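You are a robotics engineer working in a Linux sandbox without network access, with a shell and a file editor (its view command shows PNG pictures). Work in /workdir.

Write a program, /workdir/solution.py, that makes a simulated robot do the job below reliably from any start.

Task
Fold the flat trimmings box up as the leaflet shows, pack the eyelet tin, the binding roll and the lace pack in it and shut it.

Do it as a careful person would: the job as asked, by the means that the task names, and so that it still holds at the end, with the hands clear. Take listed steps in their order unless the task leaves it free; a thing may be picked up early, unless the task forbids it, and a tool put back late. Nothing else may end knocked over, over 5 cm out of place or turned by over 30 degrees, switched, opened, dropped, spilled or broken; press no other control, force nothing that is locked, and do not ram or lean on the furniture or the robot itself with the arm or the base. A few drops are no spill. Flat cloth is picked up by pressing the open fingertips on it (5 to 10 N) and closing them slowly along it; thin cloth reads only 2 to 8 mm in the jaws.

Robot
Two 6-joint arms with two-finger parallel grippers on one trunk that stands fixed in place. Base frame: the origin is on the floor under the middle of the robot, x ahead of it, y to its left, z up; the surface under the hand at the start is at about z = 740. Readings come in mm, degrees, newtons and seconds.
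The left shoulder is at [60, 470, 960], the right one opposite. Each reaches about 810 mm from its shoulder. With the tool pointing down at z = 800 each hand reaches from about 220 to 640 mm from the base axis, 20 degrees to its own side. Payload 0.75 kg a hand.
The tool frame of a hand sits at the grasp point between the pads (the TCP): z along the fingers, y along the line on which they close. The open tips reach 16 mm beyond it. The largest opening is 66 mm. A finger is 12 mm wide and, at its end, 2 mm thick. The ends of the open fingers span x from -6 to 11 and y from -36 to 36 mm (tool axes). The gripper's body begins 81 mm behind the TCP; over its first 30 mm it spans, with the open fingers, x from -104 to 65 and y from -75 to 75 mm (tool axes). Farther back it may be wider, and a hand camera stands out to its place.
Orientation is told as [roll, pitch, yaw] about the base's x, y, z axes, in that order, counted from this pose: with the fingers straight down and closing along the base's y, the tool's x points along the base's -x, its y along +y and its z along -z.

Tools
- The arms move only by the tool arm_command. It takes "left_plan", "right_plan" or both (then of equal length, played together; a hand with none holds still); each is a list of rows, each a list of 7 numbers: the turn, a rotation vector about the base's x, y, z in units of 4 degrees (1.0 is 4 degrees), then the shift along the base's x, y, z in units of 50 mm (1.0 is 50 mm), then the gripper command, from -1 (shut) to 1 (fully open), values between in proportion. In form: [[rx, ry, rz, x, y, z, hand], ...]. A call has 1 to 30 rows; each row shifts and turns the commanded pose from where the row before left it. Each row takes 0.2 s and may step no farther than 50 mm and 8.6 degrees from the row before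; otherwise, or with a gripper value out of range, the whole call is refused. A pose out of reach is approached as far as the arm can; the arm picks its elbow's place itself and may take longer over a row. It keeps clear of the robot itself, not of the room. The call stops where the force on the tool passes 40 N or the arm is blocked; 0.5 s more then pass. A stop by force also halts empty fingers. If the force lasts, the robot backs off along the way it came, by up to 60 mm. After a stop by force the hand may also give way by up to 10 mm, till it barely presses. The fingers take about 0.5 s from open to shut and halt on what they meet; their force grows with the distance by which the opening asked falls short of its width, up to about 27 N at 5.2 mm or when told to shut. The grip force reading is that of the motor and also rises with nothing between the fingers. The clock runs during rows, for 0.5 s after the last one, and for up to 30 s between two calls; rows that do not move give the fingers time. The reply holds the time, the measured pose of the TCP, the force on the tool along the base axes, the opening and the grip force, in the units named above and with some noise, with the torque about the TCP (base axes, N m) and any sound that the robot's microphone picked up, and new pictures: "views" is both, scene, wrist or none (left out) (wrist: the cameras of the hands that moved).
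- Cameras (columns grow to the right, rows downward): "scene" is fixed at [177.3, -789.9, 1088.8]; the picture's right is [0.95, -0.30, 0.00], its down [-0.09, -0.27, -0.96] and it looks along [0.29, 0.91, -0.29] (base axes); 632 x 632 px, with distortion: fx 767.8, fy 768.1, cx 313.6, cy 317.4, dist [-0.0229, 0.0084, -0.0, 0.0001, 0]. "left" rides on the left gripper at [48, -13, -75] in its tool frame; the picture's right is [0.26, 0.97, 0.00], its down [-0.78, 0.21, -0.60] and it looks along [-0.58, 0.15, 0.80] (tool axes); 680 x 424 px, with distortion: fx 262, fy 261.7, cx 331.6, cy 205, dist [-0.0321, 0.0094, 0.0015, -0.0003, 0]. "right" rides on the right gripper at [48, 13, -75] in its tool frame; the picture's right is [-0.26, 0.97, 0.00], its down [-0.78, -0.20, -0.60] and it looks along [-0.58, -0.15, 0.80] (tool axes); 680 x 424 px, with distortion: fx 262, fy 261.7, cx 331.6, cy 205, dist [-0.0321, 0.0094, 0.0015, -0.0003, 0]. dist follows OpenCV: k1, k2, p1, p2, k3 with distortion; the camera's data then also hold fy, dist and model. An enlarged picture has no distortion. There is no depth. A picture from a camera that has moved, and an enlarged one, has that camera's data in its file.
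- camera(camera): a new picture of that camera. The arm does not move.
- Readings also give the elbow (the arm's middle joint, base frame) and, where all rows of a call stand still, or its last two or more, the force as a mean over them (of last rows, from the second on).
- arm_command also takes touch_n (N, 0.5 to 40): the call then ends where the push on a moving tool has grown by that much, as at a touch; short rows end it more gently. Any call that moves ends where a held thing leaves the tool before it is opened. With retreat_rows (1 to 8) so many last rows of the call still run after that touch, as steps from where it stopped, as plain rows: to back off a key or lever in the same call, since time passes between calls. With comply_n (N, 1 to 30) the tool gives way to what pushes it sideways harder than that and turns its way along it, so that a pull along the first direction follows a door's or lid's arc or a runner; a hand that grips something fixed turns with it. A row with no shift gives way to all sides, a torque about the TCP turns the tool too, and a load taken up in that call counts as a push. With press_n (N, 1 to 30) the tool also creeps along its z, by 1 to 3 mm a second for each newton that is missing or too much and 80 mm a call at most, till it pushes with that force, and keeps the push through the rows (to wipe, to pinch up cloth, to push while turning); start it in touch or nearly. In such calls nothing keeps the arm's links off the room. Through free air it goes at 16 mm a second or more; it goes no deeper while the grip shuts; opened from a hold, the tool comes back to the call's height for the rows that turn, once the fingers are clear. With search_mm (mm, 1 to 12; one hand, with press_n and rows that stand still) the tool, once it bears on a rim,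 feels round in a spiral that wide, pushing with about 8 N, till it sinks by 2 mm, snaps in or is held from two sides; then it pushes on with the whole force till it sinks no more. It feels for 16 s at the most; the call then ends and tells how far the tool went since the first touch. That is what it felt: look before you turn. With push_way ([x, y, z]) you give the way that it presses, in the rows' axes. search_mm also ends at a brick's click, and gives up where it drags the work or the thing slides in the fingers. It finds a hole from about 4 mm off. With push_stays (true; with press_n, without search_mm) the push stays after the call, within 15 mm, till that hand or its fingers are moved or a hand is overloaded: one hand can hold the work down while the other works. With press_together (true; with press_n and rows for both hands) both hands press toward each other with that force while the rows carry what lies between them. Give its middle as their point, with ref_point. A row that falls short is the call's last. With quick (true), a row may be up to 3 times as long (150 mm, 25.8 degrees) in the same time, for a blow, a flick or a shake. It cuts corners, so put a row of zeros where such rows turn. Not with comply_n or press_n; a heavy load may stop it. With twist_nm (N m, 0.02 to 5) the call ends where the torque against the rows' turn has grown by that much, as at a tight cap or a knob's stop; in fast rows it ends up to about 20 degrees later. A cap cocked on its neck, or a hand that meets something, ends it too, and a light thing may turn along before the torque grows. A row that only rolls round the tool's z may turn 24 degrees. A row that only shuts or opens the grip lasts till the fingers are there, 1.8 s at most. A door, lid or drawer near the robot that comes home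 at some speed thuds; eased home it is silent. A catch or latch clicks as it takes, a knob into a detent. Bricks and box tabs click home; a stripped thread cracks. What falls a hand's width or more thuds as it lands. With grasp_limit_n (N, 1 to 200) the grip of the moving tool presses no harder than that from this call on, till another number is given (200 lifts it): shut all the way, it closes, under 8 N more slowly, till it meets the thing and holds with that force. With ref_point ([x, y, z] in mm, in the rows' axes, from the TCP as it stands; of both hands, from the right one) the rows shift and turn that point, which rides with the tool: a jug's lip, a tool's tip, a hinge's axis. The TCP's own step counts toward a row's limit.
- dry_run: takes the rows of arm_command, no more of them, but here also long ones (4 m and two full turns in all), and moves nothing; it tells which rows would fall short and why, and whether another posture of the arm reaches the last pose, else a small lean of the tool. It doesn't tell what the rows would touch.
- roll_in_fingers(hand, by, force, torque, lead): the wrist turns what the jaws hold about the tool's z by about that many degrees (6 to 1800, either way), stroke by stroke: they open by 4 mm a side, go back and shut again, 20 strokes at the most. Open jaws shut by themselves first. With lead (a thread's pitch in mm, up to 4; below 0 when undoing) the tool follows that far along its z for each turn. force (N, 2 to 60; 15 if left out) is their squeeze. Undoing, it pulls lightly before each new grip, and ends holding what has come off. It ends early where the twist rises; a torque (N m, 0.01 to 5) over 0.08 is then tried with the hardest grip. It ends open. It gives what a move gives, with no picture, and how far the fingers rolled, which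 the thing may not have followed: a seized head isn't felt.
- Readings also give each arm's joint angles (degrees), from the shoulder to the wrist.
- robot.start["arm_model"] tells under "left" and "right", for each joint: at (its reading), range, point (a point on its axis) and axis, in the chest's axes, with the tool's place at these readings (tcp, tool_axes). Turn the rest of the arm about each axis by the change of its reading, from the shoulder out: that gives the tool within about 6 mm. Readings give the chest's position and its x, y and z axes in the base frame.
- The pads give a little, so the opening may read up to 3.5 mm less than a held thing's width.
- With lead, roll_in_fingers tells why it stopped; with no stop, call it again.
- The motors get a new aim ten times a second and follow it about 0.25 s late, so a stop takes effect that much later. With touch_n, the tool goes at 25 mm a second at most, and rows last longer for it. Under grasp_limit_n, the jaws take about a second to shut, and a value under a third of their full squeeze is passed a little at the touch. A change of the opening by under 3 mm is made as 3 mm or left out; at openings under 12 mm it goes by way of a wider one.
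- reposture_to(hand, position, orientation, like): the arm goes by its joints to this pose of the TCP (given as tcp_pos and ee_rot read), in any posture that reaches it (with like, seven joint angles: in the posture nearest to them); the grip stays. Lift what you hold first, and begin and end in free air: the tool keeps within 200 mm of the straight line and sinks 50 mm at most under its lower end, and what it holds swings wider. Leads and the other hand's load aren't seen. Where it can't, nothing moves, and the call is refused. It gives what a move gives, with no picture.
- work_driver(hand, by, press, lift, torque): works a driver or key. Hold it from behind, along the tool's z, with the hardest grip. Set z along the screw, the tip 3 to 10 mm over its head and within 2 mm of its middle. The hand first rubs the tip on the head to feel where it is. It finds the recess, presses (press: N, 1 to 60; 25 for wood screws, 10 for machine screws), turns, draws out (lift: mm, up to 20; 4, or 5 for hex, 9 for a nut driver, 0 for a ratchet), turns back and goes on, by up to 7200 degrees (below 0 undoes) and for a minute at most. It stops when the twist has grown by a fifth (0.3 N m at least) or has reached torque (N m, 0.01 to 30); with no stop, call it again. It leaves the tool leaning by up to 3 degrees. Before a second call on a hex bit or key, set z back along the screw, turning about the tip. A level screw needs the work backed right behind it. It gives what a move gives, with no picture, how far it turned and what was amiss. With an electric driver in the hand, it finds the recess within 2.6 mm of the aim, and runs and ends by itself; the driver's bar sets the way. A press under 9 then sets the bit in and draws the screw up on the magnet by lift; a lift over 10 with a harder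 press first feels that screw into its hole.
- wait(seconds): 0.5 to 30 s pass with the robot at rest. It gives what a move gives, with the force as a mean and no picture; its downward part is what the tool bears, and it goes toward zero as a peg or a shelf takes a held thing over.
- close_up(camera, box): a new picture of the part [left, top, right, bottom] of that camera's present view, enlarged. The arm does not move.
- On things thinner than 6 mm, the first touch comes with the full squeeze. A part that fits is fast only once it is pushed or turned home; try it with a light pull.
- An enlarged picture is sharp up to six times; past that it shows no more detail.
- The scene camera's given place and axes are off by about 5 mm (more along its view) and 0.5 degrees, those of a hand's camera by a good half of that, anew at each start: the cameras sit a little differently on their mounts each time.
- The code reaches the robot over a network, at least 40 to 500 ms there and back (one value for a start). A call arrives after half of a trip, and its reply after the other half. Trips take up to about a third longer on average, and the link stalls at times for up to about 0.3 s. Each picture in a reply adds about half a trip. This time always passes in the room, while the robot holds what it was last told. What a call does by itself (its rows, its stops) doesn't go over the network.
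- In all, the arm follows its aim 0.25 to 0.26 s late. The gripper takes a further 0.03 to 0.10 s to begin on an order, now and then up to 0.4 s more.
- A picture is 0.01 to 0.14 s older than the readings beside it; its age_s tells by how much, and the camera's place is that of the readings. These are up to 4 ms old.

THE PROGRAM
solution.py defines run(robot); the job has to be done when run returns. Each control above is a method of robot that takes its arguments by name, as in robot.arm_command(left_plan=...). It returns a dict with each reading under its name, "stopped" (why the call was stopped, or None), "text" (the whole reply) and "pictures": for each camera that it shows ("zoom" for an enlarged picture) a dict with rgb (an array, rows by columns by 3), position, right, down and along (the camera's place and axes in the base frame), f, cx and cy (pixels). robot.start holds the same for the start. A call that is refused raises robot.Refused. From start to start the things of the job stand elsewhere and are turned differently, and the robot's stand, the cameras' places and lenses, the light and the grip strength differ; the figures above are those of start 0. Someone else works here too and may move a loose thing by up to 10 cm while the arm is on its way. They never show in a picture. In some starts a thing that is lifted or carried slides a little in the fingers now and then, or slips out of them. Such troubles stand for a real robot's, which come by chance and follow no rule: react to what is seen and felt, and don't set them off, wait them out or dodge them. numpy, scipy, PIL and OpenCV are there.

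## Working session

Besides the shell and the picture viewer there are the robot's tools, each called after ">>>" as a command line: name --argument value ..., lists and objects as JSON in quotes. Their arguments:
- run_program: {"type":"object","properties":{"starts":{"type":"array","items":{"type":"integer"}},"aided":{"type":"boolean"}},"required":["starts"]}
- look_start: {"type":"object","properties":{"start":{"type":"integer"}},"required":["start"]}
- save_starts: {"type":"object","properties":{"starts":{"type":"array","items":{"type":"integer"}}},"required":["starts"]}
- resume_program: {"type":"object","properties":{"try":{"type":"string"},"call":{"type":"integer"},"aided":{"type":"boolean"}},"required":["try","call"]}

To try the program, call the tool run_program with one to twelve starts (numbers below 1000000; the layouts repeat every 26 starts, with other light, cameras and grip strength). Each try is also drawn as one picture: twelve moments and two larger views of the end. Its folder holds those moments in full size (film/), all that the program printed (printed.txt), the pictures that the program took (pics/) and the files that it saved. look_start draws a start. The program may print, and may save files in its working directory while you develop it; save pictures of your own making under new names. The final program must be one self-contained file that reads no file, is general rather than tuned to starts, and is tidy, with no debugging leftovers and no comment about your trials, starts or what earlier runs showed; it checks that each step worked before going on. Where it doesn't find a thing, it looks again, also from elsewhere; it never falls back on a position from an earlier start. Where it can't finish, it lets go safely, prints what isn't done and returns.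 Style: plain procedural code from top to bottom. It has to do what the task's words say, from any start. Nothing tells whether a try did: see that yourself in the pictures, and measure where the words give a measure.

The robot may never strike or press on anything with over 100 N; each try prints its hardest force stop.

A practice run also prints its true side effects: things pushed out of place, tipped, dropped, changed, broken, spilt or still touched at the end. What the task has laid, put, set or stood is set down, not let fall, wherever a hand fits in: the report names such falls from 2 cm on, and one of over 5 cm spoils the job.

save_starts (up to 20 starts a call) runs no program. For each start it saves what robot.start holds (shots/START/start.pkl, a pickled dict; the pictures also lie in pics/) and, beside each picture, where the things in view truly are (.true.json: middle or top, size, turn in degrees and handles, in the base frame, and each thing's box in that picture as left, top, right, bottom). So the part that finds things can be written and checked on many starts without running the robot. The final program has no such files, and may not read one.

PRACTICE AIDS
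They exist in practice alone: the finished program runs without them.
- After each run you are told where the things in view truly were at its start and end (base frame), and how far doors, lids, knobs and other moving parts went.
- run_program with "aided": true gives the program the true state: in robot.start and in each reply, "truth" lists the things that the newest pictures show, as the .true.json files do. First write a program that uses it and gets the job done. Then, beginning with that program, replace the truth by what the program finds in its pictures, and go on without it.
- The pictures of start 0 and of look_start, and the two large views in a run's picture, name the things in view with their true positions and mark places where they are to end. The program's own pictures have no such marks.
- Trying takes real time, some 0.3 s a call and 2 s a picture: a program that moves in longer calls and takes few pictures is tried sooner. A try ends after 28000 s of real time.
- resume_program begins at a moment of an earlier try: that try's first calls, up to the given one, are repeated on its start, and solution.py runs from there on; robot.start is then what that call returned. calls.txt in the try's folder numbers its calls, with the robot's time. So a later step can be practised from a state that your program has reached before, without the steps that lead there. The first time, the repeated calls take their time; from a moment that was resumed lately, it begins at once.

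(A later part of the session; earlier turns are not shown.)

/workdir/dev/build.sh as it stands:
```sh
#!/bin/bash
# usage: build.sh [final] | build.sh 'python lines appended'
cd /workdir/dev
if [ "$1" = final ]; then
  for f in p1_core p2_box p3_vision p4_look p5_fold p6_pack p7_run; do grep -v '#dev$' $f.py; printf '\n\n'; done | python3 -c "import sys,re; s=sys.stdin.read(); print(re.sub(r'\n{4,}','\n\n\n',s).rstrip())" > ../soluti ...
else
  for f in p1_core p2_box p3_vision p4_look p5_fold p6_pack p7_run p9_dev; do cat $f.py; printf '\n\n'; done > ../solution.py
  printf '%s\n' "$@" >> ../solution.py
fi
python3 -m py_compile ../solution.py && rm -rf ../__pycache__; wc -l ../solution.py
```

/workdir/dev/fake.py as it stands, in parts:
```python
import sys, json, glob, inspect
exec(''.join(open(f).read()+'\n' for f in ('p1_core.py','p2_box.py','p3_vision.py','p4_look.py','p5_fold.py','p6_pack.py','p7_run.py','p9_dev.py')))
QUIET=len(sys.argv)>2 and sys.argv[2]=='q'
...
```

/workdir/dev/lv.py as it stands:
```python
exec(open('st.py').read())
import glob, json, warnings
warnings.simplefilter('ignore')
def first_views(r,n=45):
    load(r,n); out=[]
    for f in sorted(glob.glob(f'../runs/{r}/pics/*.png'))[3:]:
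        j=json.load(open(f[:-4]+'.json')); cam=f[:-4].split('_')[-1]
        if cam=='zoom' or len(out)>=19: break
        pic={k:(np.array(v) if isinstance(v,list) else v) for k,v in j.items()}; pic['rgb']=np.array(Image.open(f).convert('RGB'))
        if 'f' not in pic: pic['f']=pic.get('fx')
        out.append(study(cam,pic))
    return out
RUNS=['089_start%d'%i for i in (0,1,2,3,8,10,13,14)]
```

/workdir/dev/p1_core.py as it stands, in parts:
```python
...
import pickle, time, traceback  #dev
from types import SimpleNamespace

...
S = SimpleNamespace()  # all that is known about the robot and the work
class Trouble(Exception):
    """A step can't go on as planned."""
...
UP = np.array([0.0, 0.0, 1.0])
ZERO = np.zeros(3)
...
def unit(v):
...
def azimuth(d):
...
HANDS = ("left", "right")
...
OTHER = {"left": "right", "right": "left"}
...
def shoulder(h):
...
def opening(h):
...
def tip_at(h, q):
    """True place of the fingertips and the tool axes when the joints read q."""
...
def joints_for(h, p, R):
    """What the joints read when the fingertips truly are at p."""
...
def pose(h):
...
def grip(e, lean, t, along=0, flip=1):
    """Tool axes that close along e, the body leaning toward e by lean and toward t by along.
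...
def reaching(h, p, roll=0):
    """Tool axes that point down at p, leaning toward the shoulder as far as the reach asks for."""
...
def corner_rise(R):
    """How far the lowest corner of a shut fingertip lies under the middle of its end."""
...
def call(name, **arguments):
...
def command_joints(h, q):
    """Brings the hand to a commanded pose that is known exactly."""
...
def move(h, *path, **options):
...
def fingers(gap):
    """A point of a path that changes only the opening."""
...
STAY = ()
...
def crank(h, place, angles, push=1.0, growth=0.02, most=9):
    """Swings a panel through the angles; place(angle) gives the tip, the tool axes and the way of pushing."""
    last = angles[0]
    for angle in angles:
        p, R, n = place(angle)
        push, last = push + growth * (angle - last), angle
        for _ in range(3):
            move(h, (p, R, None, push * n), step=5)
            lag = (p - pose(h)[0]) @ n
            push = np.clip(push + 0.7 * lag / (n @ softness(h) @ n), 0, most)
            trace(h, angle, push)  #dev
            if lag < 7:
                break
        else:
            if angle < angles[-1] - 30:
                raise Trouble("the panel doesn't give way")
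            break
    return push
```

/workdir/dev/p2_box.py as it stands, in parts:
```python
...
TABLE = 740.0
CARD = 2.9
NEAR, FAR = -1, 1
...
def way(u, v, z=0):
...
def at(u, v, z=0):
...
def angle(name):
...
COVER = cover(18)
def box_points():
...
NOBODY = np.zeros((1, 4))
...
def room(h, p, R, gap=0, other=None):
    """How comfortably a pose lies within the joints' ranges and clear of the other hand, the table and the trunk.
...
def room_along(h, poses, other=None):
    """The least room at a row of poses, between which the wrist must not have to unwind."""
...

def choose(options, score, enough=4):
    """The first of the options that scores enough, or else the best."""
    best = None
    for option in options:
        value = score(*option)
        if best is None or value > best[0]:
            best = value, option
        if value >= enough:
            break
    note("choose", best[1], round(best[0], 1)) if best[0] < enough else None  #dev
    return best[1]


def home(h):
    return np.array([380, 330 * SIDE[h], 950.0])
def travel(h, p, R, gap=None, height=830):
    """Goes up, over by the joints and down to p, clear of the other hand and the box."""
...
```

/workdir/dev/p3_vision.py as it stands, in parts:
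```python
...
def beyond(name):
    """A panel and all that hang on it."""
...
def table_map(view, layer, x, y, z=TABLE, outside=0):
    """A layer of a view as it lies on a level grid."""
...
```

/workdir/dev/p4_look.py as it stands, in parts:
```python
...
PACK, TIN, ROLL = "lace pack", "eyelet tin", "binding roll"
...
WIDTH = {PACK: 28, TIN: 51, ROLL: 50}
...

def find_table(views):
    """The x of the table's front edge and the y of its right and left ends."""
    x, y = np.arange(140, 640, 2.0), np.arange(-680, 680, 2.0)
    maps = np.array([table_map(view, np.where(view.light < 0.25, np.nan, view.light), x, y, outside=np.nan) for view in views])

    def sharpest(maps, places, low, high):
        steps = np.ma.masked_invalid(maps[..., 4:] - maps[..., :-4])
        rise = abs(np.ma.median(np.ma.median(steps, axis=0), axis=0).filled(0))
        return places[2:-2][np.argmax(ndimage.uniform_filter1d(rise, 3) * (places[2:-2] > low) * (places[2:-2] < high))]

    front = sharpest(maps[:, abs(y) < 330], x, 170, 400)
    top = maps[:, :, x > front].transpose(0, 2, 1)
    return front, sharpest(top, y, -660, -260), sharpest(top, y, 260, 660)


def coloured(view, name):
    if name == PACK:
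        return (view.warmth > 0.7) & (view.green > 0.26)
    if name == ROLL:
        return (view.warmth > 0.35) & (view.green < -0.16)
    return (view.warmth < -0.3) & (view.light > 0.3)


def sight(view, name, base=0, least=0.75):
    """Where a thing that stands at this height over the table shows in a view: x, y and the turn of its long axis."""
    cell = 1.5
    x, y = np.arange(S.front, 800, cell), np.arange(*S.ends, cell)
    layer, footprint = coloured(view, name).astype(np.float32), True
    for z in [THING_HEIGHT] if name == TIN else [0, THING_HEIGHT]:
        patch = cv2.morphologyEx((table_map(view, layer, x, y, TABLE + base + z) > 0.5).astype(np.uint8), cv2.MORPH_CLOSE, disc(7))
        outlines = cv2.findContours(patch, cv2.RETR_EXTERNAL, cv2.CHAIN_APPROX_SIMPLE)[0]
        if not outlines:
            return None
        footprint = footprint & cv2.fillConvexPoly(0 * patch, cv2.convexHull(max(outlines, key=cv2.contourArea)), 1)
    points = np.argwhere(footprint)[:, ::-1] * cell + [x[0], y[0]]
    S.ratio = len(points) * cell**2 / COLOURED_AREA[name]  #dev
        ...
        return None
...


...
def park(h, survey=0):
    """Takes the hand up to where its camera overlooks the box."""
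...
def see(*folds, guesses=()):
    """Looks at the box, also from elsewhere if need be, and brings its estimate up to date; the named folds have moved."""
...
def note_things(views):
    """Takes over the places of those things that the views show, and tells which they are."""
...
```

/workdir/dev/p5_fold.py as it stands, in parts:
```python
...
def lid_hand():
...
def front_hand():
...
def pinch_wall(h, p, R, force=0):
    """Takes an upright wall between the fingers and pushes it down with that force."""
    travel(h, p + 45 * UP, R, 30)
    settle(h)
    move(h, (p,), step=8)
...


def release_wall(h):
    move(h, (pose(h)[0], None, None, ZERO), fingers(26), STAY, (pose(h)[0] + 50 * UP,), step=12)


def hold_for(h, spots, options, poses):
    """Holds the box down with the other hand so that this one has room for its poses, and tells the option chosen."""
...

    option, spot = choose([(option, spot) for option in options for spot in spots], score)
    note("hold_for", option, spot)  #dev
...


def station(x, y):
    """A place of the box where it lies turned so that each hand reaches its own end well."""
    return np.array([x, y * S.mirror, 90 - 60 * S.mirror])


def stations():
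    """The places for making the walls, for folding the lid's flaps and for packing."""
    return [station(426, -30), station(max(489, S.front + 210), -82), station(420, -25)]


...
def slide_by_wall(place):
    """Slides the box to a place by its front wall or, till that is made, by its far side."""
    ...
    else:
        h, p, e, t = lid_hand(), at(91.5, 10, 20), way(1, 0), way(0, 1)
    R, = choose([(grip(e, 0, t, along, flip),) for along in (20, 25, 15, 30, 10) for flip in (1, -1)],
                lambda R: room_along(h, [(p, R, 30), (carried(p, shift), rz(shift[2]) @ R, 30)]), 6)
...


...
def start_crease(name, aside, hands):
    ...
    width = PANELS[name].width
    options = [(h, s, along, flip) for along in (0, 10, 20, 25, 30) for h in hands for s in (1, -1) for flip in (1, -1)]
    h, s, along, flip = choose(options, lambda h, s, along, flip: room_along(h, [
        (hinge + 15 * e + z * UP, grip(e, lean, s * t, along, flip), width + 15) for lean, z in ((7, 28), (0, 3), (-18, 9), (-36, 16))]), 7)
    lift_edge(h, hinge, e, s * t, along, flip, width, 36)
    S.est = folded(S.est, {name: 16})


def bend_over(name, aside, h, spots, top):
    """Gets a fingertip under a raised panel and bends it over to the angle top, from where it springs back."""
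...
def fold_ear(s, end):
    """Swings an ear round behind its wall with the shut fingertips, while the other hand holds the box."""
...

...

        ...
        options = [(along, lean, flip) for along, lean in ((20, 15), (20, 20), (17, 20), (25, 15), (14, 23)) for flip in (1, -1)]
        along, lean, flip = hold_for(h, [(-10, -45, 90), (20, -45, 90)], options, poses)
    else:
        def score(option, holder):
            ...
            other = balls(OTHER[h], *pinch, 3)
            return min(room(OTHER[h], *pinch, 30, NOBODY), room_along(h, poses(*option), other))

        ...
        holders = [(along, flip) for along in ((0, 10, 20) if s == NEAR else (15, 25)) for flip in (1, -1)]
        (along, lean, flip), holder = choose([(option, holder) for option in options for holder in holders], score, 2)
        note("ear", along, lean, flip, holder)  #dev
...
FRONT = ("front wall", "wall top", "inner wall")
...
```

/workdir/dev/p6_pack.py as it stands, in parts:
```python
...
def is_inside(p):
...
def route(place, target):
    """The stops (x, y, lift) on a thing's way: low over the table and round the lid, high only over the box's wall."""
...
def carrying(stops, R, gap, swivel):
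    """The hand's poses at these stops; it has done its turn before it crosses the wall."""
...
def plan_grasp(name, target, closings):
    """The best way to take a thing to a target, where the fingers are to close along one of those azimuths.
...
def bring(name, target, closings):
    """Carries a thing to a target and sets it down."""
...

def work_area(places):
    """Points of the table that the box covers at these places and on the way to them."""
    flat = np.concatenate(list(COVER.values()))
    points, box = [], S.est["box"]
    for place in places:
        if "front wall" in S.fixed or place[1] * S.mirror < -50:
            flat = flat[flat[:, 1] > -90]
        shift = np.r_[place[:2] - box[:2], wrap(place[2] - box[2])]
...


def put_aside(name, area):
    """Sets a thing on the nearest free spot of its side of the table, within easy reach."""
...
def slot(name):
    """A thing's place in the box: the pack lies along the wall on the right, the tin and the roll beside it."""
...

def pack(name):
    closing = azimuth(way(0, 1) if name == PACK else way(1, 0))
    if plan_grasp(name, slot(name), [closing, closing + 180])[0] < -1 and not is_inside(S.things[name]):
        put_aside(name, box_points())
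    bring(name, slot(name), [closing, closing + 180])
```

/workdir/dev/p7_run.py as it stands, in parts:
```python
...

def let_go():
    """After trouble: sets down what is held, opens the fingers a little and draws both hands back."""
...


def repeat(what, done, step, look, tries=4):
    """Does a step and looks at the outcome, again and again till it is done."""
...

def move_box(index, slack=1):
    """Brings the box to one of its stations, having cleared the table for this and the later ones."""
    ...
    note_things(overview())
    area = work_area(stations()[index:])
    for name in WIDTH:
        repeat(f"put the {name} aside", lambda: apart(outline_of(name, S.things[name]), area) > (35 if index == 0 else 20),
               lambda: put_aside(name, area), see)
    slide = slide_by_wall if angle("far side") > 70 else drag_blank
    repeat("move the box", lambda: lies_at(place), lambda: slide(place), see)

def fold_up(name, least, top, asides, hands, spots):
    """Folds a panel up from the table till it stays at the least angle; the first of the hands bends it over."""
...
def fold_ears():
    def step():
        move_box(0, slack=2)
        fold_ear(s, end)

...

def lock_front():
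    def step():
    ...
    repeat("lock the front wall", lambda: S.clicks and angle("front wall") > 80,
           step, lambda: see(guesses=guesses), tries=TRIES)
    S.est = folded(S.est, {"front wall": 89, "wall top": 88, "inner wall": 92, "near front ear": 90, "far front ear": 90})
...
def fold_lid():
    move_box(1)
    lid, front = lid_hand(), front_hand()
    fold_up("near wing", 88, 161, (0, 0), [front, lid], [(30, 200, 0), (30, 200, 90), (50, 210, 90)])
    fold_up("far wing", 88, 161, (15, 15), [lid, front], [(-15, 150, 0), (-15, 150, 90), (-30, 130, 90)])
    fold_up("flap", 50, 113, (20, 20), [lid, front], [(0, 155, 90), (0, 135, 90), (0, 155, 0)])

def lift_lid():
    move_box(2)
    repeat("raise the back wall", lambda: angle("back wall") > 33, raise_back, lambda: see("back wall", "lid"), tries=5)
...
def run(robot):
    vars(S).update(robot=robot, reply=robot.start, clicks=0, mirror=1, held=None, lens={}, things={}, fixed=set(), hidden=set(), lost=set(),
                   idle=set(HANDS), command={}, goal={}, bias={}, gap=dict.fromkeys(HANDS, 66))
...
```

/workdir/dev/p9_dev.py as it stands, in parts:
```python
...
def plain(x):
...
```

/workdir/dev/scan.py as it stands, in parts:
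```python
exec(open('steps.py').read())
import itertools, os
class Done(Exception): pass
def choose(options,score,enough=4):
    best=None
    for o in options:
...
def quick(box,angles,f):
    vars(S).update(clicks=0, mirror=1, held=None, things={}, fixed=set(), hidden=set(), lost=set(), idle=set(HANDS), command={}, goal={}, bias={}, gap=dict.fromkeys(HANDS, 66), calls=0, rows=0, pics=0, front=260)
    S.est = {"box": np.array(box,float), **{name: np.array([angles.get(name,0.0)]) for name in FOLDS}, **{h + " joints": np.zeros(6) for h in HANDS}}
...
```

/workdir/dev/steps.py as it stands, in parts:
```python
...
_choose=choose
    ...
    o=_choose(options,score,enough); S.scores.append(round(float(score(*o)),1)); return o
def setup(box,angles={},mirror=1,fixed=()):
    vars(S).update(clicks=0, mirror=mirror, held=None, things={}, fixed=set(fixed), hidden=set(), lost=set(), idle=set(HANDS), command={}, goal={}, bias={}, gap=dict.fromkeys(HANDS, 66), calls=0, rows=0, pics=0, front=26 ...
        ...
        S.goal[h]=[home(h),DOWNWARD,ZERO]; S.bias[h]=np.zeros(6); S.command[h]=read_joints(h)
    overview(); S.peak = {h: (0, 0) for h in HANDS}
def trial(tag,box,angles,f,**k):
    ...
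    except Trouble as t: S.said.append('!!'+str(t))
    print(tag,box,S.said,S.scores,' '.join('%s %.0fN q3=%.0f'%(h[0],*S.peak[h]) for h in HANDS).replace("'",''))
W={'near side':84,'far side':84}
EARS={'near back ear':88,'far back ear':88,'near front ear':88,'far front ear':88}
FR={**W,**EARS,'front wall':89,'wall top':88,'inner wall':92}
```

```bash
cd /workdir/dev; python3 - <<'E'
def sub(f,a,b,n=1):
    s=open(f).read(); assert s.count(a)>=1,(f,a); open(f,'w').write(s.replace(a,b))
# table edges
s=open('p4_look.py').read()
i,j=s.index('def find_table'),s.index('def coloured')
s=s[:i]+'''def find_table(views):
    """The x of the table's front edge and the y of its right and left ends: sharp steps, beside which the views disagree."""
    x, y = np.arange(140, 640, 2.0), np.arange(-680, 680, 2.0)
    maps = np.ma.masked_invalid([[table_map(view, layer, x, y, outside=np.nan) for view in views]
                                 for layer_of in () for layer in ()])
    return maps


'''+s[j:] if 0 else s[:i]+'''def find_table(views):
    """The x of the table's front edge and the y of its right and left ends: sharp steps, beside which the views disagree."""
    x, y = np.arange(140, 640, 2.0), np.arange(-680, 680, 2.0)
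    maps = np.ma.masked_invalid([[table_map(view, layer, x, y, outside=np.nan) for layer in (np.log(view.light), 2 * view.warmth)]
                                 for view in views])

    def edginess(maps):
        def usual(values):
            return np.ma.median(np.ma.median(abs(values).sum(1), axis=0), axis=0).filled(0)

        discord = ndimage.maximum_filter1d(np.minimum(usual(maps - np.ma.median(maps, axis=0)), 0.3), 13)
        return np.pad(usual(maps[..., 4:] - maps[..., :-4]), 2) * discord

    front = x[np.argmax(edginess(maps[:, :, abs(y) < 330][:, :, ::4]) * (x > 170) * (x < 400))]
    ends = edginess(maps[..., x > front][..., ::4].swapaxes(2, 3))
    return front, y[np.argmax(ends * (y < -260))], y[np.argmax(ends * (y > 260))]


'''+s[j:]
s=s.replace("np.arange(S.front, 800, cell), np.arange(*S.ends, cell)","np.arange(S.front - 8, 800, cell), np.arange(S.ends[0] - 8, S.ends[1] + 8, cell)")
open('p4_look.py','w').write(s)

sub('p2_box.py','''def choose(options, score, enough=4):
    """The first of the options that scores enough, or else the best."""
    best = None
    for option in options:
        value = score(*option)
''','''def choose(options, score, enough=4, purpose=None):
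    """The first of the options that scores enough, or else the best; a way already tried for the purpose counts less."""
    best, tried = None, S.tried.setdefault(purpose, []) if purpose else []
    for option in options:
        value = min(score(*option), enough) - 1.5 * tried.count(option[0])
''')
sub('p2_box.py','''    return best[1]


def home''','''    tried.append(best[1][0])
    return best[1]


def home''')
sub('p1_core.py','''            lag = (p - pose(h)[0]) @ n
''','''            miss = p - pose(h)[0]
            lag = miss @ n
            if norm(miss - lag * n) > 22:
                raise Trouble("the finger has been pushed aside")
''')
s=open('p5_fold.py').read()
def rep(a,b):
    global s
    assert a in s,a; s=s.replace(a,b)
rep('travel(h, p + 45 * UP, R, 30)','travel(h, p + 45 * UP, R, 44)')
rep('fingers(26), STAY, (pose(h)[0] + 50 * UP,)','fingers(36), STAY, (pose(h)[0] + 50 * UP,)')
rep('def hold_for(h, spots, options, poses):','def hold_for(h, spots, options, poses, purpose=None):')
rep('for spot in spots], score)','for spot in spots], score, 4, purpose)')
rep('''def station(x, y):
    """A place of the box where it lies turned so that each hand reaches its own end well."""
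    return np.array([x, y * S.mirror, 90 - 60 * S.mirror])


def stations():
    """The places for making the walls, for folding the lid's flaps and for packing."""
    return [station(426, -30), station(max(489, S.front + 210), -82), station(420, -25)]
''','''FOR_FAR, FOR_NEAR, FOR_LID, FOR_PACKING = range(4)
STATION = {FAR: FOR_FAR, NEAR: FOR_NEAR}


def stations():
    """The places of the box at which the hands reach its far half, its near half, the lid's flaps and its inside well."""
    places = (398, -22, 24), (max(440, S.front + 135), -55, 20), (max(475, S.front + 216), -50, 33), (420, -25, 30)
    return [np.array([x, y * S.mirror, 90 + (yaw - 90) * S.mirror]) for x, y, yaw in places]
''')
rep('''    options = [(h, s, along, flip) for along in (0, 10, 20, 25, 30) for h in hands for s in (1, -1) for flip in (1, -1)]
    h, s, along, flip = choose(options, lambda h, s, along, flip: room_along(h, [
        (hinge + 15 * e + z * UP, grip(e, lean, s * t, along, flip), width + 15) for lean, z in ((7, 28), (0, 3), (-18, 9), (-36, 16))]), 7)
''','''
    def score(option):
        h, s, along, flip = option
        return room_along(h, [(hinge + 15 * e + z * UP, grip(e, lean, s * t, along, flip), width + 15)
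                              for lean, z in ((7, 28), (0, 3), (-18, 9), (-36, 16))])

    options = [((h, s, along, flip),) for along in (0, 10, 20, 25, 30) for h in hands for s in (1, -1) for flip in (1, -1)]
    (h, s, along, flip), = choose(options, score, 6, "start " + name)
''')
rep("[(-10, -45, 90), (20, -45, 90)], options, poses)","[(-10, -45, 90), (20, -45, 90)], options, poses, name)")
rep("for holder in holders], score, 2)","for holder in holders], score, 2.5, name)")
rep("room(OTHER[h], *pinch, 30, NOBODY)","room(OTHER[h], *pinch, 44, NOBODY)")
open('p5_fold.py','w').write(s)

sub('p6_pack.py','''def work_area(places):
    """Points of the table that the box covers at these places and on the way to them."""
    flat = np.concatenate(list(COVER.values()))
    points, box = [], S.est["box"]
    for place in places:
        if "front wall" in S.fixed or place[1] * S.mirror < -50:
''','''def work_area(first):
    """Points of the table that the box covers at this station, at the later ones and on the way to them."""
    flat = np.concatenate(list(COVER.values()))
    points, box = [], S.est["box"]
    for index, place in list(enumerate(stations()))[first:]:
        if index >= FOR_LID:
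''')
s=open('p7_run.py').read()
i,j=s.index('def let_go'),s.index('def repeat')
s=s[:i]+'''def draw_back(h):
    """Takes a hand up and home by plain commands, wherever it has got to."""
    step = (15 * UP + 5 * unit((shoulder(h) - pose(h)[0]) * [1, 1, 0])) / 50
    for _ in range(5):
        if pose(h)[0][2] < TABLE + 140:
            call("arm_command", views="none", **{h + "_plan": [[0, 0, 0, *map(float, step), S.gap[h] / 33 - 1]] * 4})
    command_joints(h, joints_for(h, home(h), reaching(h, home(h))))


def let_go():
    """After trouble: sets down what is held, opens the fingers a little and draws both hands back."""
    def attempt(*steps):
        for step in steps:
            with contextlib.suppress(Trouble):
                return step()

    def set_down(h):
        p, R = pose(h)
        move(h, (p, R, None, ZERO), (np.r_[p[:2], TABLE + 4 + CARD * is_inside(p) + corner_rise(R)],), step=5)

    def back_off(h):
        p, R = pose(h)
        move(h, (p, R, None, ZERO), fingers(S.gap[h]), STAY, (p - 30 * R[:, 2] + 25 * UP,), step=8, grasp_limit_n=200)
        park(h)

    h, S.held = S.held, None
    if h and opening(h) > 15:
        attempt(lambda: set_down(h), lambda: set_down(h))
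    for h in sorted(set(HANDS) - S.idle | S.lost, key=lambda h: (norm(S.goal[h][2]), h)):
        S.gap[h] = min(66, opening(h) + 10) if opening(h) > 1 else 0
        attempt(lambda: back_off(h), lambda: back_off(h), lambda: draw_back(h), lambda: draw_back(h))


'''+s[j:]
rep('''    area = work_area(stations()[index:])''','''    area = work_area(index)''')
rep('''> (35 if index == 0 else 20),''','''> (20 if S.tried else 35),''')
rep('angle("far side") > 70','angle("far side") > 60')
i,j=s.index('def fold_up'),s.index('def lock_front')
s=s[:i]+'''def fold_up(name, station, least, top, asides, hands, spots):
    """Folds a panel up from the table till it stays at the least angle; the first of the hands bends it over."""
    tops = [top]

    def step():
        move_box(station, slack=1.5)
        if angle(name) < 10:
            start_crease(name, asides[0], hands)
        else:
            if angle(name) > least - 20:
                tops.append(min(tops[-1] + 8, 170))
            bend_over(name, asides[1], hands[0], spots, tops[-1])

    repeat(f"fold the {name} up", lambda: angle(name) > least, step, lambda: see(*beyond(name)), tries=8)


def fold_sides():
    fold_up("far side", FOR_FAR, 75, 137, (25, 17), [lid_hand()], [(-10, -45, 90), (-30, -45, 90)])
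    fold_up("near side", FOR_NEAR, 75, 143, (-48, -34), [front_hand()], [(10, 25, 90), (10, 25, 0), (30, 45, 90)])


def fold_ears():
    def step():
        move_box(STATION[s], slack=1.5)
        fold_ear(s, end)

    for s, end, name in ((NEAR, 1, "near back ear"), (NEAR, -1, "near front ear"), (FAR, 1, "far back ear"), (FAR, -1, "far front ear")):
        repeat(f"fold the {name} in", lambda: angle(name) > 74, step, lambda: see(name), tries=5)


'''+s[j:]
rep("move_box(0, slack=2)\n        if sum","move_box(FOR_FAR, slack=2)\n        if sum")
rep("tries=TRIES","tries=8")
rep('''    move_box(1)
''','')
rep('fold_up("near wing", 88','fold_up("near wing", FOR_LID, 88')
rep('fold_up("far wing", 88','fold_up("far wing", FOR_LID, 88')
rep('fold_up("flap", 50','fold_up("flap", FOR_LID, 50')
rep("move_box(2)","move_box(FOR_PACKING)")
rep("lens={}, things={},","lens={}, things={}, tried={},")
open('p7_run.py','w').write(s)
sub('p1_core.py','from types import','import contextlib\nfrom types import')
sub('steps.py','things={},','things={}, tried={},')
sub('scan.py','things={},','things={}, tried={},')
sub('scan.py','def choose(options,score,enough=4):','def choose(options,score,enough=4,purpose=None):')
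sub('steps.py','''def choose(options,score,enough=4):
    o=_choose(options,score,enough)''','''def choose(options,score,enough=4,purpose=None):
    o=_choose(options,score,enough,purpose)''')
E
cat > /tmp/d4.py <<'E'
exec(open('lv.py').read())
for r in RUNS:
    v=first_views(r); t=time.time(); S.front,*S.ends=find_table(v); print(r,S.front,S.ends,round(time.time()-t,1),{k:plain(x) for k,x in note_things(v).items()})
E
python3 /tmp/d4.py
```

```text
089_start0 264.0 [np.float64(-380.0), np.float64(484.0)] 1.5 {'lace pack': '[ 426.9 -291.2  143.6]', 'eyelet tin': '[454.9 385.5 134. ]', 'binding roll': '[566.7 347.6 104.1]'}
089_start1 266.0 [np.float64(-430.0), np.float64(432.0)] 1.1 {'lace pack': '[ 532.2 -277.1 -150.9]', 'eyelet tin': '[394.3 345.5  67.5]', 'binding roll': '[464.2 264.7 148.6]'}
089_start2 212.0 [np.float64(-476.0), np.float64(386.0)] 1.2 {'lace pack': '[ 408.6 -314.7 -148.7]', 'eyelet tin': '[614.5 259.7  89.4]', 'binding roll': '[407.7 295.1  79.9]'}
089_start3 268.0 [np.float64(-430.0), np.float64(432.0)] 1.2 {'lace pack': '[ 426.5 -354.1  151.7]', 'eyelet tin': '[522.4 303.4  64.3]', 'binding roll': '[370.  330.4  72.1]'}
089_start8 314.0 [np.float64(-332.0), np.float64(528.0)] 1.1 {'lace pack': '[ 658.9 -202.6   55.3]', 'eyelet tin': '[514.2 417.4 155.8]', 'binding roll': '[418.3 370.5 157.9]'}
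089_start10 266.0 [np.float64(-528.0), np.float64(332.0)] 1.1 {'lace pack': '[ 512.5 -343.4  142.7]', 'eyelet tin': '[461.2 249.1 105.6]', 'binding roll': '[612.2 141.9 175.9]'}
089_start13 220.0 [np.float64(-430.0), np.float64(432.0)] 1.1 {'lace pack': '[ 445.9 -302.4  158.9]', 'eyelet tin': '[535.1 289.7 155. ]', 'binding roll': '[290.6 377.2 145.3]'}
089_start14 314.0 [np.float64(-478.0), np.float64(380.0)] 1.1 {'lace pack': '[ 572.6 -346.2 -153.4]', 'eyelet tin': '[597.4 287.5  46.3]', 'binding roll': '[504.  169.7  52.3]'}
```

```bash
cd /workdir/dev; python3 - <<'E'
s=open('p7_run.py').read()
s=s.replace('''    area = work_area(index)
''','''    area, flat = work_area(index), angle("far side") < 60
''').replace("(20 if S.tried else 35)","(35 if flat else 20)").replace('''    slide = slide_by_wall if angle("far side") > 60 else drag_blank
''','''    slide = drag_blank if flat else slide_by_wall
''')
open('p7_run.py','w').write(s)
s=open('steps.py').read()
s=s.replace("def setup(","""_fs=foresee
def foresee(h,q,lag,force):
    _fs(h,q,lag,force); p,R=tip_at(h,q)
    if p[2]<800: S.minroom=min(S.minroom,(round(room(h,p,R,S.gap[h],other=NOBODY),1),h[0],tuple(np.round(q).astype(int).tolist())))
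S.minroom=(99,)
def setup(""").replace("S.peak = {h: (0, 0) for h in HANDS}","S.peak = {h: (0, 0) for h in HANDS}; S.minroom=(99,)").replace("""for h in HANDS).replace("'",''))""","""for h in HANDS).replace("'",''),S.minroom)""")
open('steps.py','w').write(s)
E
cat > allsteps.py <<'E'
exec(open('steps.py').read())
S.mirror=1; S.front=216; B,A,C,D=[x.tolist() for x in stations()]; S.front=316; _,A2,C2,_=[x.tolist() for x in stations()]
EA={**W,**{n:-10 for n in EARS}}
trial('fs lift',B,{},lambda:start_crease('far side',25,['left']))
trial('fs bend',B,{'far side':14},lambda:bend_over('far side',17,'left',[(-10, -45, 90), (-30, -45, 90)],137))
trial('slide',B,{'far side':84},lambda:slide_by_wall(np.array(A2)))
for b in (A,A2):
    trial('ns lift',b,{'far side':84},lambda:start_crease('near side',-48,['right']))
    trial('ns bend',b,{'far side':84,'near side':14},lambda:bend_over('near side',-34,'right',[(10, 25, 90), (10, 25, 0), (30, 45, 90)],143))
    for s,e in ((NEAR,1),(NEAR,-1)): trial('ear %d %d'%(s,e),b,EA,lambda:fold_ear(s,e))
for s,e in ((FAR,1),(FAR,-1)): trial('ear %d %d'%(s,e),B,EA,lambda:fold_ear(s,e))
for b in (B,[426,-30,30]):
    trial('wt',b,{**W,**EARS},start_wall_top)
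    trial('roll',b,{**W,**EARS,'wall top':13},roll_front)
for b in (C,C2):
    trial('slide',B,FR,lambda:slide_by_wall(np.array(b)),fixed=FRONT)
    trial('nw lift',b,FR,lambda:start_crease('near wing',0,['right','left']))
    trial('nw bend',b,{**FR,'near wing':14},lambda:bend_over('near wing',0,'right',[(30, 200, 0), (30, 200, 90), (50, 210, 90)],161))
    trial('fw lift',b,FR,lambda:start_crease('far wing',15,['left','right']))
    trial('fw bend',b,{**FR,'far wing':14},lambda:bend_over('far wing',15,'left',[(-15, 150, 0), (-15, 150, 90), (-30, 130, 90)],161))
    trial('fl lift',b,FR,lambda:start_crease('flap',20,['left','right']))
    trial('fl bend',b,{**FR,'flap':14},lambda:bend_over('flap',20,'left',[(0, 155, 90), (0, 135, 90), (0, 155, 0)],113))
    trial('slide',b,FR,lambda:slide_by_wall(np.array(D)),fixed=FRONT)
b=D; L={**FR,'near wing':95,'far wing':95,'flap':60}
trial('raise',b,L,raise_back); trial('raise2',b,{**L,'back wall':20},raise_back); trial('shut',b,{**L,'back wall':40},shut_lid)
E
python3 allsteps.py | sed 's/np.float64//g; s/\.0\b//g'
```

```text
fs lift [398, -22, 24] ['left 25 1'] [5.3] l 39N q3=71 r 0N q3=0 ((5), 'l', (-39, 47, 68, -23, 48, 39))
fs bend [398, -22, 24] ['(1 35 -1) (-10 -45 90)'] [2.9] l 32N q3=62 r 21N q3=82 ((3), 'l', (-30, 59, 60, -49, 54, -124))
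slide [398, -22, 24] [] [-0.6] l 48N q3=45 r 17N q3=99 ((-0.7), 'l', (-41, 60, 45, -19, 49, -142))
ns lift [440, -55, 20] ['right 25 -1'] [6] l 0N q3=0 r 41N q3=72 ((5.4), 'r', (33, 53, 70, 32, 88, 101))
ns bend [440, -55, 20] ['(1 10 -1) (10 25 90)'] [4.6] l 26N q3=67 r 22N q3=97 ((6.3), 'l', (-52, 51, 73, 0, 25, -89))
ear -1 1 [440, -55, 20] ['(20 15 1) (-10 -45 90)'] [5.2] l 29N q3=69 r 21N q3=81 ((5.2), 'l', (-65, 51, 69, 26, 46, -103))
ear -1 -1 [440, -55, 20] ['-20 15 1 (20 1)'] [3.4] l 28N q3=64 r 32N q3=62 ((3.4), 'r', (31, 51, 62, 18, 86, 4))
ns lift [451, -55, 20] ['right 30 -1'] [5.9] l 0N q3=0 r 41N q3=71 ((5.3), 'r', (31, 54, 69, 36, 87, 99))
ns bend [451, -55, 20] ['(1 10 -1) (10 25 90)'] [4.3] l 27N q3=66 r 23N q3=95 ((6), 'l', (-52, 51, 72, 0, 25, -89))
ear -1 1 [451, -55, 20] ['(20 15 1) (-10 -45 90)'] [4.8] l 30N q3=67 r 21N q3=79 ((4.8), 'l', (-64, 52, 67, 25, 47, -102))
ear -1 -1 [451, -55, 20] ['-20 15 1 (20 1)'] [2.4] l 28N q3=64 r 35N q3=58 ((2.3), 'r', (31, 53, 57, 18, 88, 4))
ear 1 1 [398, -22, 24] ['(20 20 1) (-10 -45 90)'] [5.2] l 29N q3=69 r 21N q3=82 ((5.2), 'l', (-39, 52, 69, -33, 56, 138))
ear 1 -1 [398, -22, 24] ['-25 15 -1 (15 -1)'] [2.7] l 29N q3=62 r 35N q3=59 ((2.7), 'r', (37, 57, 59, 12, 37, 9))
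wt [398, -22, 24] ['right 20 1'] [] l 0N q3=0 r 40N q3=75 ((6.4), 'r', (57, 51, 74, -48, 68, 50))
roll [398, -22, 24] [] [] l 22N q3=77 r 30N q3=95 ((-6.7), 'r', (19, 43, 106, 88, 42, -70))
wt [426, -30, 30] ['right 20 1'] [] l 0N q3=0 r 40N q3=72 ((5.9), 'r', (53, 52, 72, -51, 63, 44))
roll [426, -30, 30] [] [] l 23N q3=74 r 30N q3=90 ((-6.7), 'r', (16, 49, 90, 73, 49, -59))
slide [398, -22, 24] [] [7.2] l 16N q3=101 r 25N q3=69 ((7.1), 'r', (40, 42, 76, -4, 42, 9))
nw lift [475, -50, 33] ['left 0 1'] [8.5] l 37N q3=82 r 0N q3=0 ((8.4), 'l', (-46, 48, 82, -40, 65, 33))
nw bend [475, -50, 33] ['(-1 35 1) (30 200 0)'] [4.4] l 19N q3=86 r 27N q3=84 ((4.5), 'r', (59, 37, 105, 86, 21, -150))
fw lift [475, -50, 33] ['left 0 1'] [7.3] l 36N q3=79 r 0N q3=0 ((7.1), 'l', (-35, 41, 76, -7, 66, 25))
fw bend [475, -50, 33] ['(1 10 1) (-15 150 0)'] [6.2] l 25N q3=76 r 27N q3=67 ((6.2), 'r', (59, 49, 73, 0, 27, 0))
fl lift [475, -50, 33] ['left 30 1'] [6.2] l 41N q3=71 r 0N q3=0 ((5.2), 'l', (-59, 54, 69, 29, 93, -90))
fl bend [475, -50, 33] ['(1 20 -1) (0 155 90)'] [5.6] l 20N q3=110 r 28N q3=65 ((5.6), 'r', (59, 53, 70, 0, 24, 89))
slide [475, -50, 33] [] [7.2] l 16N q3=101 r 25N q3=78 ((7.1), 'r', (40, 42, 76, -4, 42, 9))
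slide [398, -22, 24] [] [5.2] l 20N q3=87 r 27N q3=66 ((4.5), 'r', (47, 39, 93, -28, 22, 44))
nw lift [532, -50, 33] ['left 10 1'] [8.2] l 38N q3=80 r 0N q3=0 ((7.9), 'l', (-40, 47, 80, -43, 62, 38))
nw bend [532, -50, 33] ['(-1 10 -1) (50 210 90)'] [4.1] l 21N q3=81 r 33N q3=65 ((4.1), 'r', (59, 53, 64, -2, 36, 115))
fw lift [532, -50, 33] ['left 10 1'] [6] l 38N q3=75 r 0N q3=0 ((5.9), 'l', (-30, 44, 71, -12, 60, 33))
fw bend [532, -50, 33] ['(1 20 1) (-15 150 0)'] [4.4] l 29N q3=68 r 30N q3=61 ((4.4), 'l', (-19, 51, 66, -34, 66, 48))
fl lift [532, -50, 33] ['left 30 -1'] [3.2] l 47N q3=58 r 0N q3=0 ((2), 'l', (-55, 61, 56, 32, 97, 96))
fl bend [532, -50, 33] ['(1 10 -1) (0 135 90)'] [4.3] l 22N q3=102 r 29N q3=62 ((4.3), 'r', (53, 56, 65, 0, 22, 89))
slide [532, -50, 33] [] [4.6] l 20N q3=87 r 29N q3=69 ((4.6), 'r', (36, 48, 66, -2, 41, 4))
raise [420, -25, 30] [] [3.5] l 30N q3=62 r 22N q3=78 ((8.9), 'r', (48, 38, 84, 0, 38, 90))
raise2 [420, -25, 30] [] [12] l 20N q3=95 r 22N q3=78 ((8.9), 'r', (48, 38, 84, 0, 38, 90))
shut [420, -25, 30] [] [4.8, 9.3] l 23N q3=85 r 29N q3=66 ((4.7), 'r', (27, 53, 67, 53, 73, -116))
```

```bash
cd /workdir/dev; python3 - <<'E'
s=open('p5_fold.py').read()
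s=s.replace("at(91.5, 10, 20), way(1, 0), way(0, 1)","at(91.5, 25, 20), way(1, 0), way(0, 1)")
s=s.replace("for along in (20, 25, 15, 30, 10) for flip","for along in (20, 25, 15, 30, 10, 35, 40) for flip")
open('p5_fold.py','w').write(s)
E
python3 allsteps.py | sed 's/np.float64//g; s/\.0\b//g' | grep slide; time python3 fake.py 'range(16)' q 2>&1 | sed 's/np.float64//g' | cut -c1-420
```

```text
slide [398, -22, 24] [] [2.9] l 34N q3=60 r 17N q3=99 ((2.9), 'l', (-40, 56, 60, -29, 36, -130))
slide [398, -22, 24] [] [7.2] l 16N q3=101 r 25N q3=69 ((7.1), 'r', (40, 42, 76, -4, 42, 9))
slide [475, -50, 33] [] [7.2] l 16N q3=101 r 25N q3=78 ((7.1), 'r', (40, 42, 76, -4, 42, 9))
slide [398, -22, 24] [] [5.2] l 20N q3=87 r 27N q3=66 ((4.5), 'r', (47, 39, 93, -28, 22, 44))
slide [532, -50, 33] [] [4.6] l 20N q3=87 r 29N q3=69 ((4.6), 'r', (36, 48, 66, -2, 41, 4))
0 1 | mtb choose ((left 1 25 1)) 5.3 | ftfsu choose ((1 35 -1) (-10 -45 90)) 2.9 | mtb choose (R) 3.8 | mtb choose (R) 3.8 | rtbw choose (-1 20 1) 3.5 | ptbr choose (20 0 1 180.0 30.0) 2.4 | ptbr choose (20 0 1 180.0 30.0) 2.4 The box is folded, packed and shut.
1 -1 | mtb choose ((right 1 25 1)) 5.3 | ftfsu choose ((1 35 -1) (-10 -45 90)) 2.9 | mtb choose (R) 3.8 | mtb choose (R) 3.8 | rtbw choose (-1 20 1) 3.5 | ptlp choose (10 -14 -1 294.0 60.0) 2.4 | ptlp choose (10 -14 -1 294.0 60.0) 2.4 | ptet choose (38 0 1 -30.0 -30.0) 0.1 | ptet choose (38 0 1 -30.0 -30.0) 0.1 The box is folded, packed and shut.
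2 -1 | mtb choose ((right 1 25 1)) 5.3 | ftfsu choose ((1 35 -1) (-10 -45 90)) 2.9 | mtb choose (R) 3.8 | mtb choose (R) 3.8 | rtbw choose (-1 20 1) 3.5 | ptet choose (38 0 1 0.0 -30.0) 0.1 | ptet choose (38 0 1 0.0 -30.0) 0.1 The box is folded, packed and shut.
3 1 | mtb choose ((left 1 25 1)) 5.3 | ftfsu choose ((1 35 -1) (-10 -45 90)) 2.9 | mtb choose (R) 3.8 | mtb choose (R) 3.8 | ftfu choose ((left -1 30 -1)) 5.9 | rtbw choose (-1 20 1) 3.5 | ptbr choose (20 0 1 180.0 30.0) 2.4 | ptbr choose (20 0 1 180.0 30.0) 2.4 The box is folded, packed and shut.
4 -1 | mtb choose ((right 1 25 1)) 5.3 | ftfsu choose ((1 35 -1) (-10 -45 90)) 2.9 | mtb choose (R) 3.8 | mtb choose (R) 3.8 | rtbw choose (-1 20 1) 3.5 | ptlp choose (10 -14 -1 -62.0 60.0) 2.4 | ptlp choose (10 -14 -1 -62.0 60.0) 2.4 | ptet choose (38 0 1 -30.0 -30.0) 0.1 | ptet choose (38 0 1 -30.0 -30.0) 0.1 The box is folded, packed and shut.
5 -1 | mtb choose ((right 1 25 1)) 5.3 | ftfsu choose ((1 35 -1) (-10 -45 90)) 2.9 | mtb choose (R) 3.8 | mtb choose (R) 3.8 | rtbw choose (-1 20 1) 3.5 | ptlp choose (10 -14 -1 294.0 60.0) 2.4 | ptlp choose (10 -14 -1 294.0 60.0) 2.4 | ptet choose (38 0 1 -30.0 -30.0) 0.1 | ptet choose (38 0 1 -30.0 -30.0) 0.1 The box is folded, packed and shut.
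6 -1 | mtb choose ((right 1 25 1)) 5.3 | ftfsu choose ((1 35 -1) (-10 -45 90)) 2.9 | mtb choose (R) 3.8 | mtb choose (R) 3.8 | rtbw choose (-1 20 1) 3.5 | ptet choose (38 0 1 0.0 -30.0) 0.1 | ptet choose (38 0 1 0.0 -30.0) 0.1 The box is folded, packed and shut.
7 1 | mtb choose ((left 1 25 1)) 5.3 | ftfsu choose ((1 35 -1) (-10 -45 90)) 2.9 | mtb choose (R) 3.8 | mtb choose (R) 3.8 | rtbw choose (-1 20 1) 3.5 | ptbr choose (20 0 1 120.0 30.0) 2.4 | ptbr choose (20 0 1 120.0 30.0) 2.4 The box is folded, packed and shut.
8 -1 | mtb choose ((right 1 25 1)) 5.3 | ftfsu choose ((1 35 -1) (-10 -45 90)) 2.9 | mtb choose (R) 3.1 | mtb choose (R) 3.1 | mtb choose (R) 5.2 | ftfu choose ((right -1 30 -1)) 3.3 | mtb choose (R) 4.8 | rtbw choose (-1 20 1) 3.5 | ptlp choose (30 -14 1 121.0 60.0) 2.2 | ptlp choose (30 -14 1 121.0 60.0) 2.2 | ptet choose (38 0 1 -30.0 -30.0) 0.1 | ptet choose (38 0 1 -30.0 -30.0) 0.1 The box is folded, packed and 
9 -1 | mtb choose ((right 1 25 1)) 5.3 | ftfsu choose ((1 35 -1) (-10 -45 90)) 2.9 | mtb choose (R) 3.8 | mtb choose (R) 3.8 | rtbw choose (-1 20 1) 3.5 | ptlp choose (20 -14 -1 -104.0 60.0) 2.5 | ptlp choose (20 -14 -1 -104.0 60.0) 2.5 | ptet choose (38 0 1 -30.0 -30.0) 0.1 | ptet choose (38 0 1 -30.0 -30.0) 0.1 The box is folded, packed and shut.
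10 -1 | mtb choose ((right 1 25 1)) 5.3 | ftfsu choose ((1 35 -1) (-10 -45 90)) 2.9 | mtb choose (R) 3.8 | mtb choose (R) 3.8 | rtbw choose (-1 20 1) 3.5 | ptet choose (38 0 1 -30.0 -30.0) 0.1 | ptet choose (38 0 1 -30.0 -30.0) 0.1 The box is folded, packed and shut.
11 -1 | mtb choose ((right 1 25 1)) 5.3 | ftfsu choose ((1 35 -1) (-10 -45 90)) 2.9 | mtb choose (R) 3.8 | mtb choose (R) 3.8 | rtbw choose (-1 20 1) 3.5 | ptet choose (38 0 1 -30.0 -30.0) 0.1 | ptet choose (38 0 1 -30.0 -30.0) 0.1 The box is folded, packed and shut.
12 1 | mtb choose ((left 1 25 1)) 5.3 | ftfsu choose ((1 35 -1) (-10 -45 90)) 2.9 | mtb choose (R) 3.8 | mtb choose (R) 3.8 | rtbw choose (-1 20 1) 3.5 | ptbr choose (20 0 1 180.0 30.0) 2.4 | ptbr choose (20 0 1 180.0 30.0) 2.4 The box is folded, packed and shut.
13 1 | mtb choose ((left 1 25 1)) 5.3 | ftfsu choose ((1 35 -1) (-10 -45 90)) 2.9 | mtb choose (R) 3.8 | mtb choose (R) 3.8 | rtbw choose (-1 20 1) 3.5 | ptbr choose (20 0 1 180.0 30.0) 2.4 | ptbr choose (20 0 1 180.0 30.0) 2.4 The box is folded, packed and shut.
14 1 | mtb choose ((left 1 25 1)) 5.3 | ftfsu choose ((1 35 -1) (-10 -45 90)) 2.9 | mtb choose (R) 2.9 | mtb choose ((right -1 30 -1)) 5.9 | ftnfei choose ((-20 15 1) (20 1)) 2.4 | mtb choose (R) 2.9 | mtb choose (R) 5.2 | ftfu choose ((left -1 30 -1)) 3.2 | mtb choose (R) 4.6 | rtbw choose (-1 20 1) 3.5 | ptbr choose (20 0 1 180.0 30.0) 2.4 | ptbr choose (20 0 1 180.0 30.0) 2.4 The box is folded, packed and shut.
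15 1 | mtb choose ((left 1 25 1)) 5.3 | ftfsu choose ((1 35 -1) (-10 -45 90)) 2.9 | mtb choose (R) 3.1 | mtb choose (R) 3.1 | mtb choose (R) 5.2 | ftfu choose ((left -1 30 -1)) 3.3 | mtb choose (R) 4.8 | rtbw choose (-1 20 1) 3.5 | ptbr choose (20 0 1 120.0 30.0) 2.4 | ptbr choose (20 0 1 120.0 30.0) 2.4 The box is folded, packed and shut.
real	4m5.877s
user	4m5.888s
sys	0m0.028s
```

```bash
cd /workdir/dev; cat > scan3.py <<'E'
exec(open('steps.py').read())
L={**FR,'near wing':95,'far wing':95,'flap':60,'back wall':38}
for m in (1,-1):
  for x,y,yaw in eval(os.environ['D']) if (os:=__import__('os')) else 0:
    S.mirror=m; b=[x,y*m,90+(yaw-90)*m]; setup(b,L,mirror=m,fixed=FRONT)
    S.things={PACK:np.array([470,-300,50.]),TIN:np.array([470,320,0.]),ROLL:np.array([400,340,0.])}
    out=[]
    for name in WIDTH:
        c = azimuth(way(0, 1) if name == PACK else way(1, 0))
        cl=[c+d+e for d in eval(os.environ['SK']) if d==0 or name!=PACK for e in (0,180)]
        sc,h,R,gap,sw=plan_grasp(name,slot(name),cl); p,R=carrying(route(S.things[name],slot(name)),R,gap,sw)[-1]
        out.append('%s %.1f tilt %.0f skew %.0f q3 %.0f'%(name[-4:],sc,np.degrees(np.arccos(-R[2,2])),(azimuth(R[:,1])-c+90)%180-90,joints_for(h,p,R)[2])); S.things[name]=np.r_[slot(name)[:2],azimuth(way(1,0))]
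    print(m,x,y,yaw,' | '.join(out),flush=True)
E
(D='[(420,-25,30),(410,-45,25)]' SK='(0,)' python3 scan3.py > /tmp/s1.txt & D='[(420,-25,30),(410,-45,25)]' SK='(0,20,-20,35,-35)' python3 scan3.py > /tmp/s2.txt; wait); cat /tmp/s1.txt /tmp/s2.txt
```

```text
1 420 -25 30 pack 4.7 tilt 10 skew -0 q3 68 |  tin 5.2 tilt 30 skew 0 q3 83 | roll 2.4 tilt 20 skew -0 q3 75
1 410 -45 25 pack 3.5 tilt 0 skew 0 q3 63 |  tin 3.8 tilt 30 skew 0 q3 79 | roll 3.8 tilt 30 skew 0 q3 83
-1 420 -25 30 pack 3.3 tilt 24 skew 0 q3 70 |  tin 0.1 tilt 38 skew 0 q3 48 | roll 4.8 tilt 0 skew 0 q3 68
-1 410 -45 25 pack 1.6 tilt 24 skew 0 q3 67 |  tin 3.7 tilt 30 skew 0 q3 63 | roll 6.9 tilt 0 skew 0 q3 76
1 420 -25 30 pack 4.7 tilt 10 skew -0 q3 68 |  tin 5.2 tilt 30 skew 0 q3 83 | roll 3.5 tilt 30 skew 35 q3 80
1 410 -45 25 pack 3.5 tilt 0 skew 0 q3 63 |  tin 3.8 tilt 30 skew 0 q3 79 | roll 3.8 tilt 30 skew 0 q3 83
-1 420 -25 30 pack 3.3 tilt 24 skew 0 q3 70 |  tin 3.5 tilt 20 skew 35 q3 63 | roll 4.8 tilt 0 skew 0 q3 68
-1 410 -45 25 pack 1.6 tilt 24 skew 0 q3 67 |  tin 3.3 tilt 10 skew 35 q3 62 | roll 6.9 tilt 0 skew 0 q3 76
```

```bash
cd /workdir/dev; python3 - <<'E'
s=open('p6_pack.py').read()
i=s.index('def pack(name):')
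s=s[:i]+'''def pack(name):
    across = [90] if name == PACK else [0, 20, -20, 35, -35]
    closings = [azimuth(way(1, 0)) + skew + side for skew in across for side in (0, 180)]
    if plan_grasp(name, slot(name), closings)[0] < -1 and not is_inside(S.things[name]):
        put_aside(name, box_points())
    bring(name, slot(name), closings)
'''
open('p6_pack.py','w').write(s)
E
./build.sh 'CAP=2300'
```

```text
1992 ../solution.py
```

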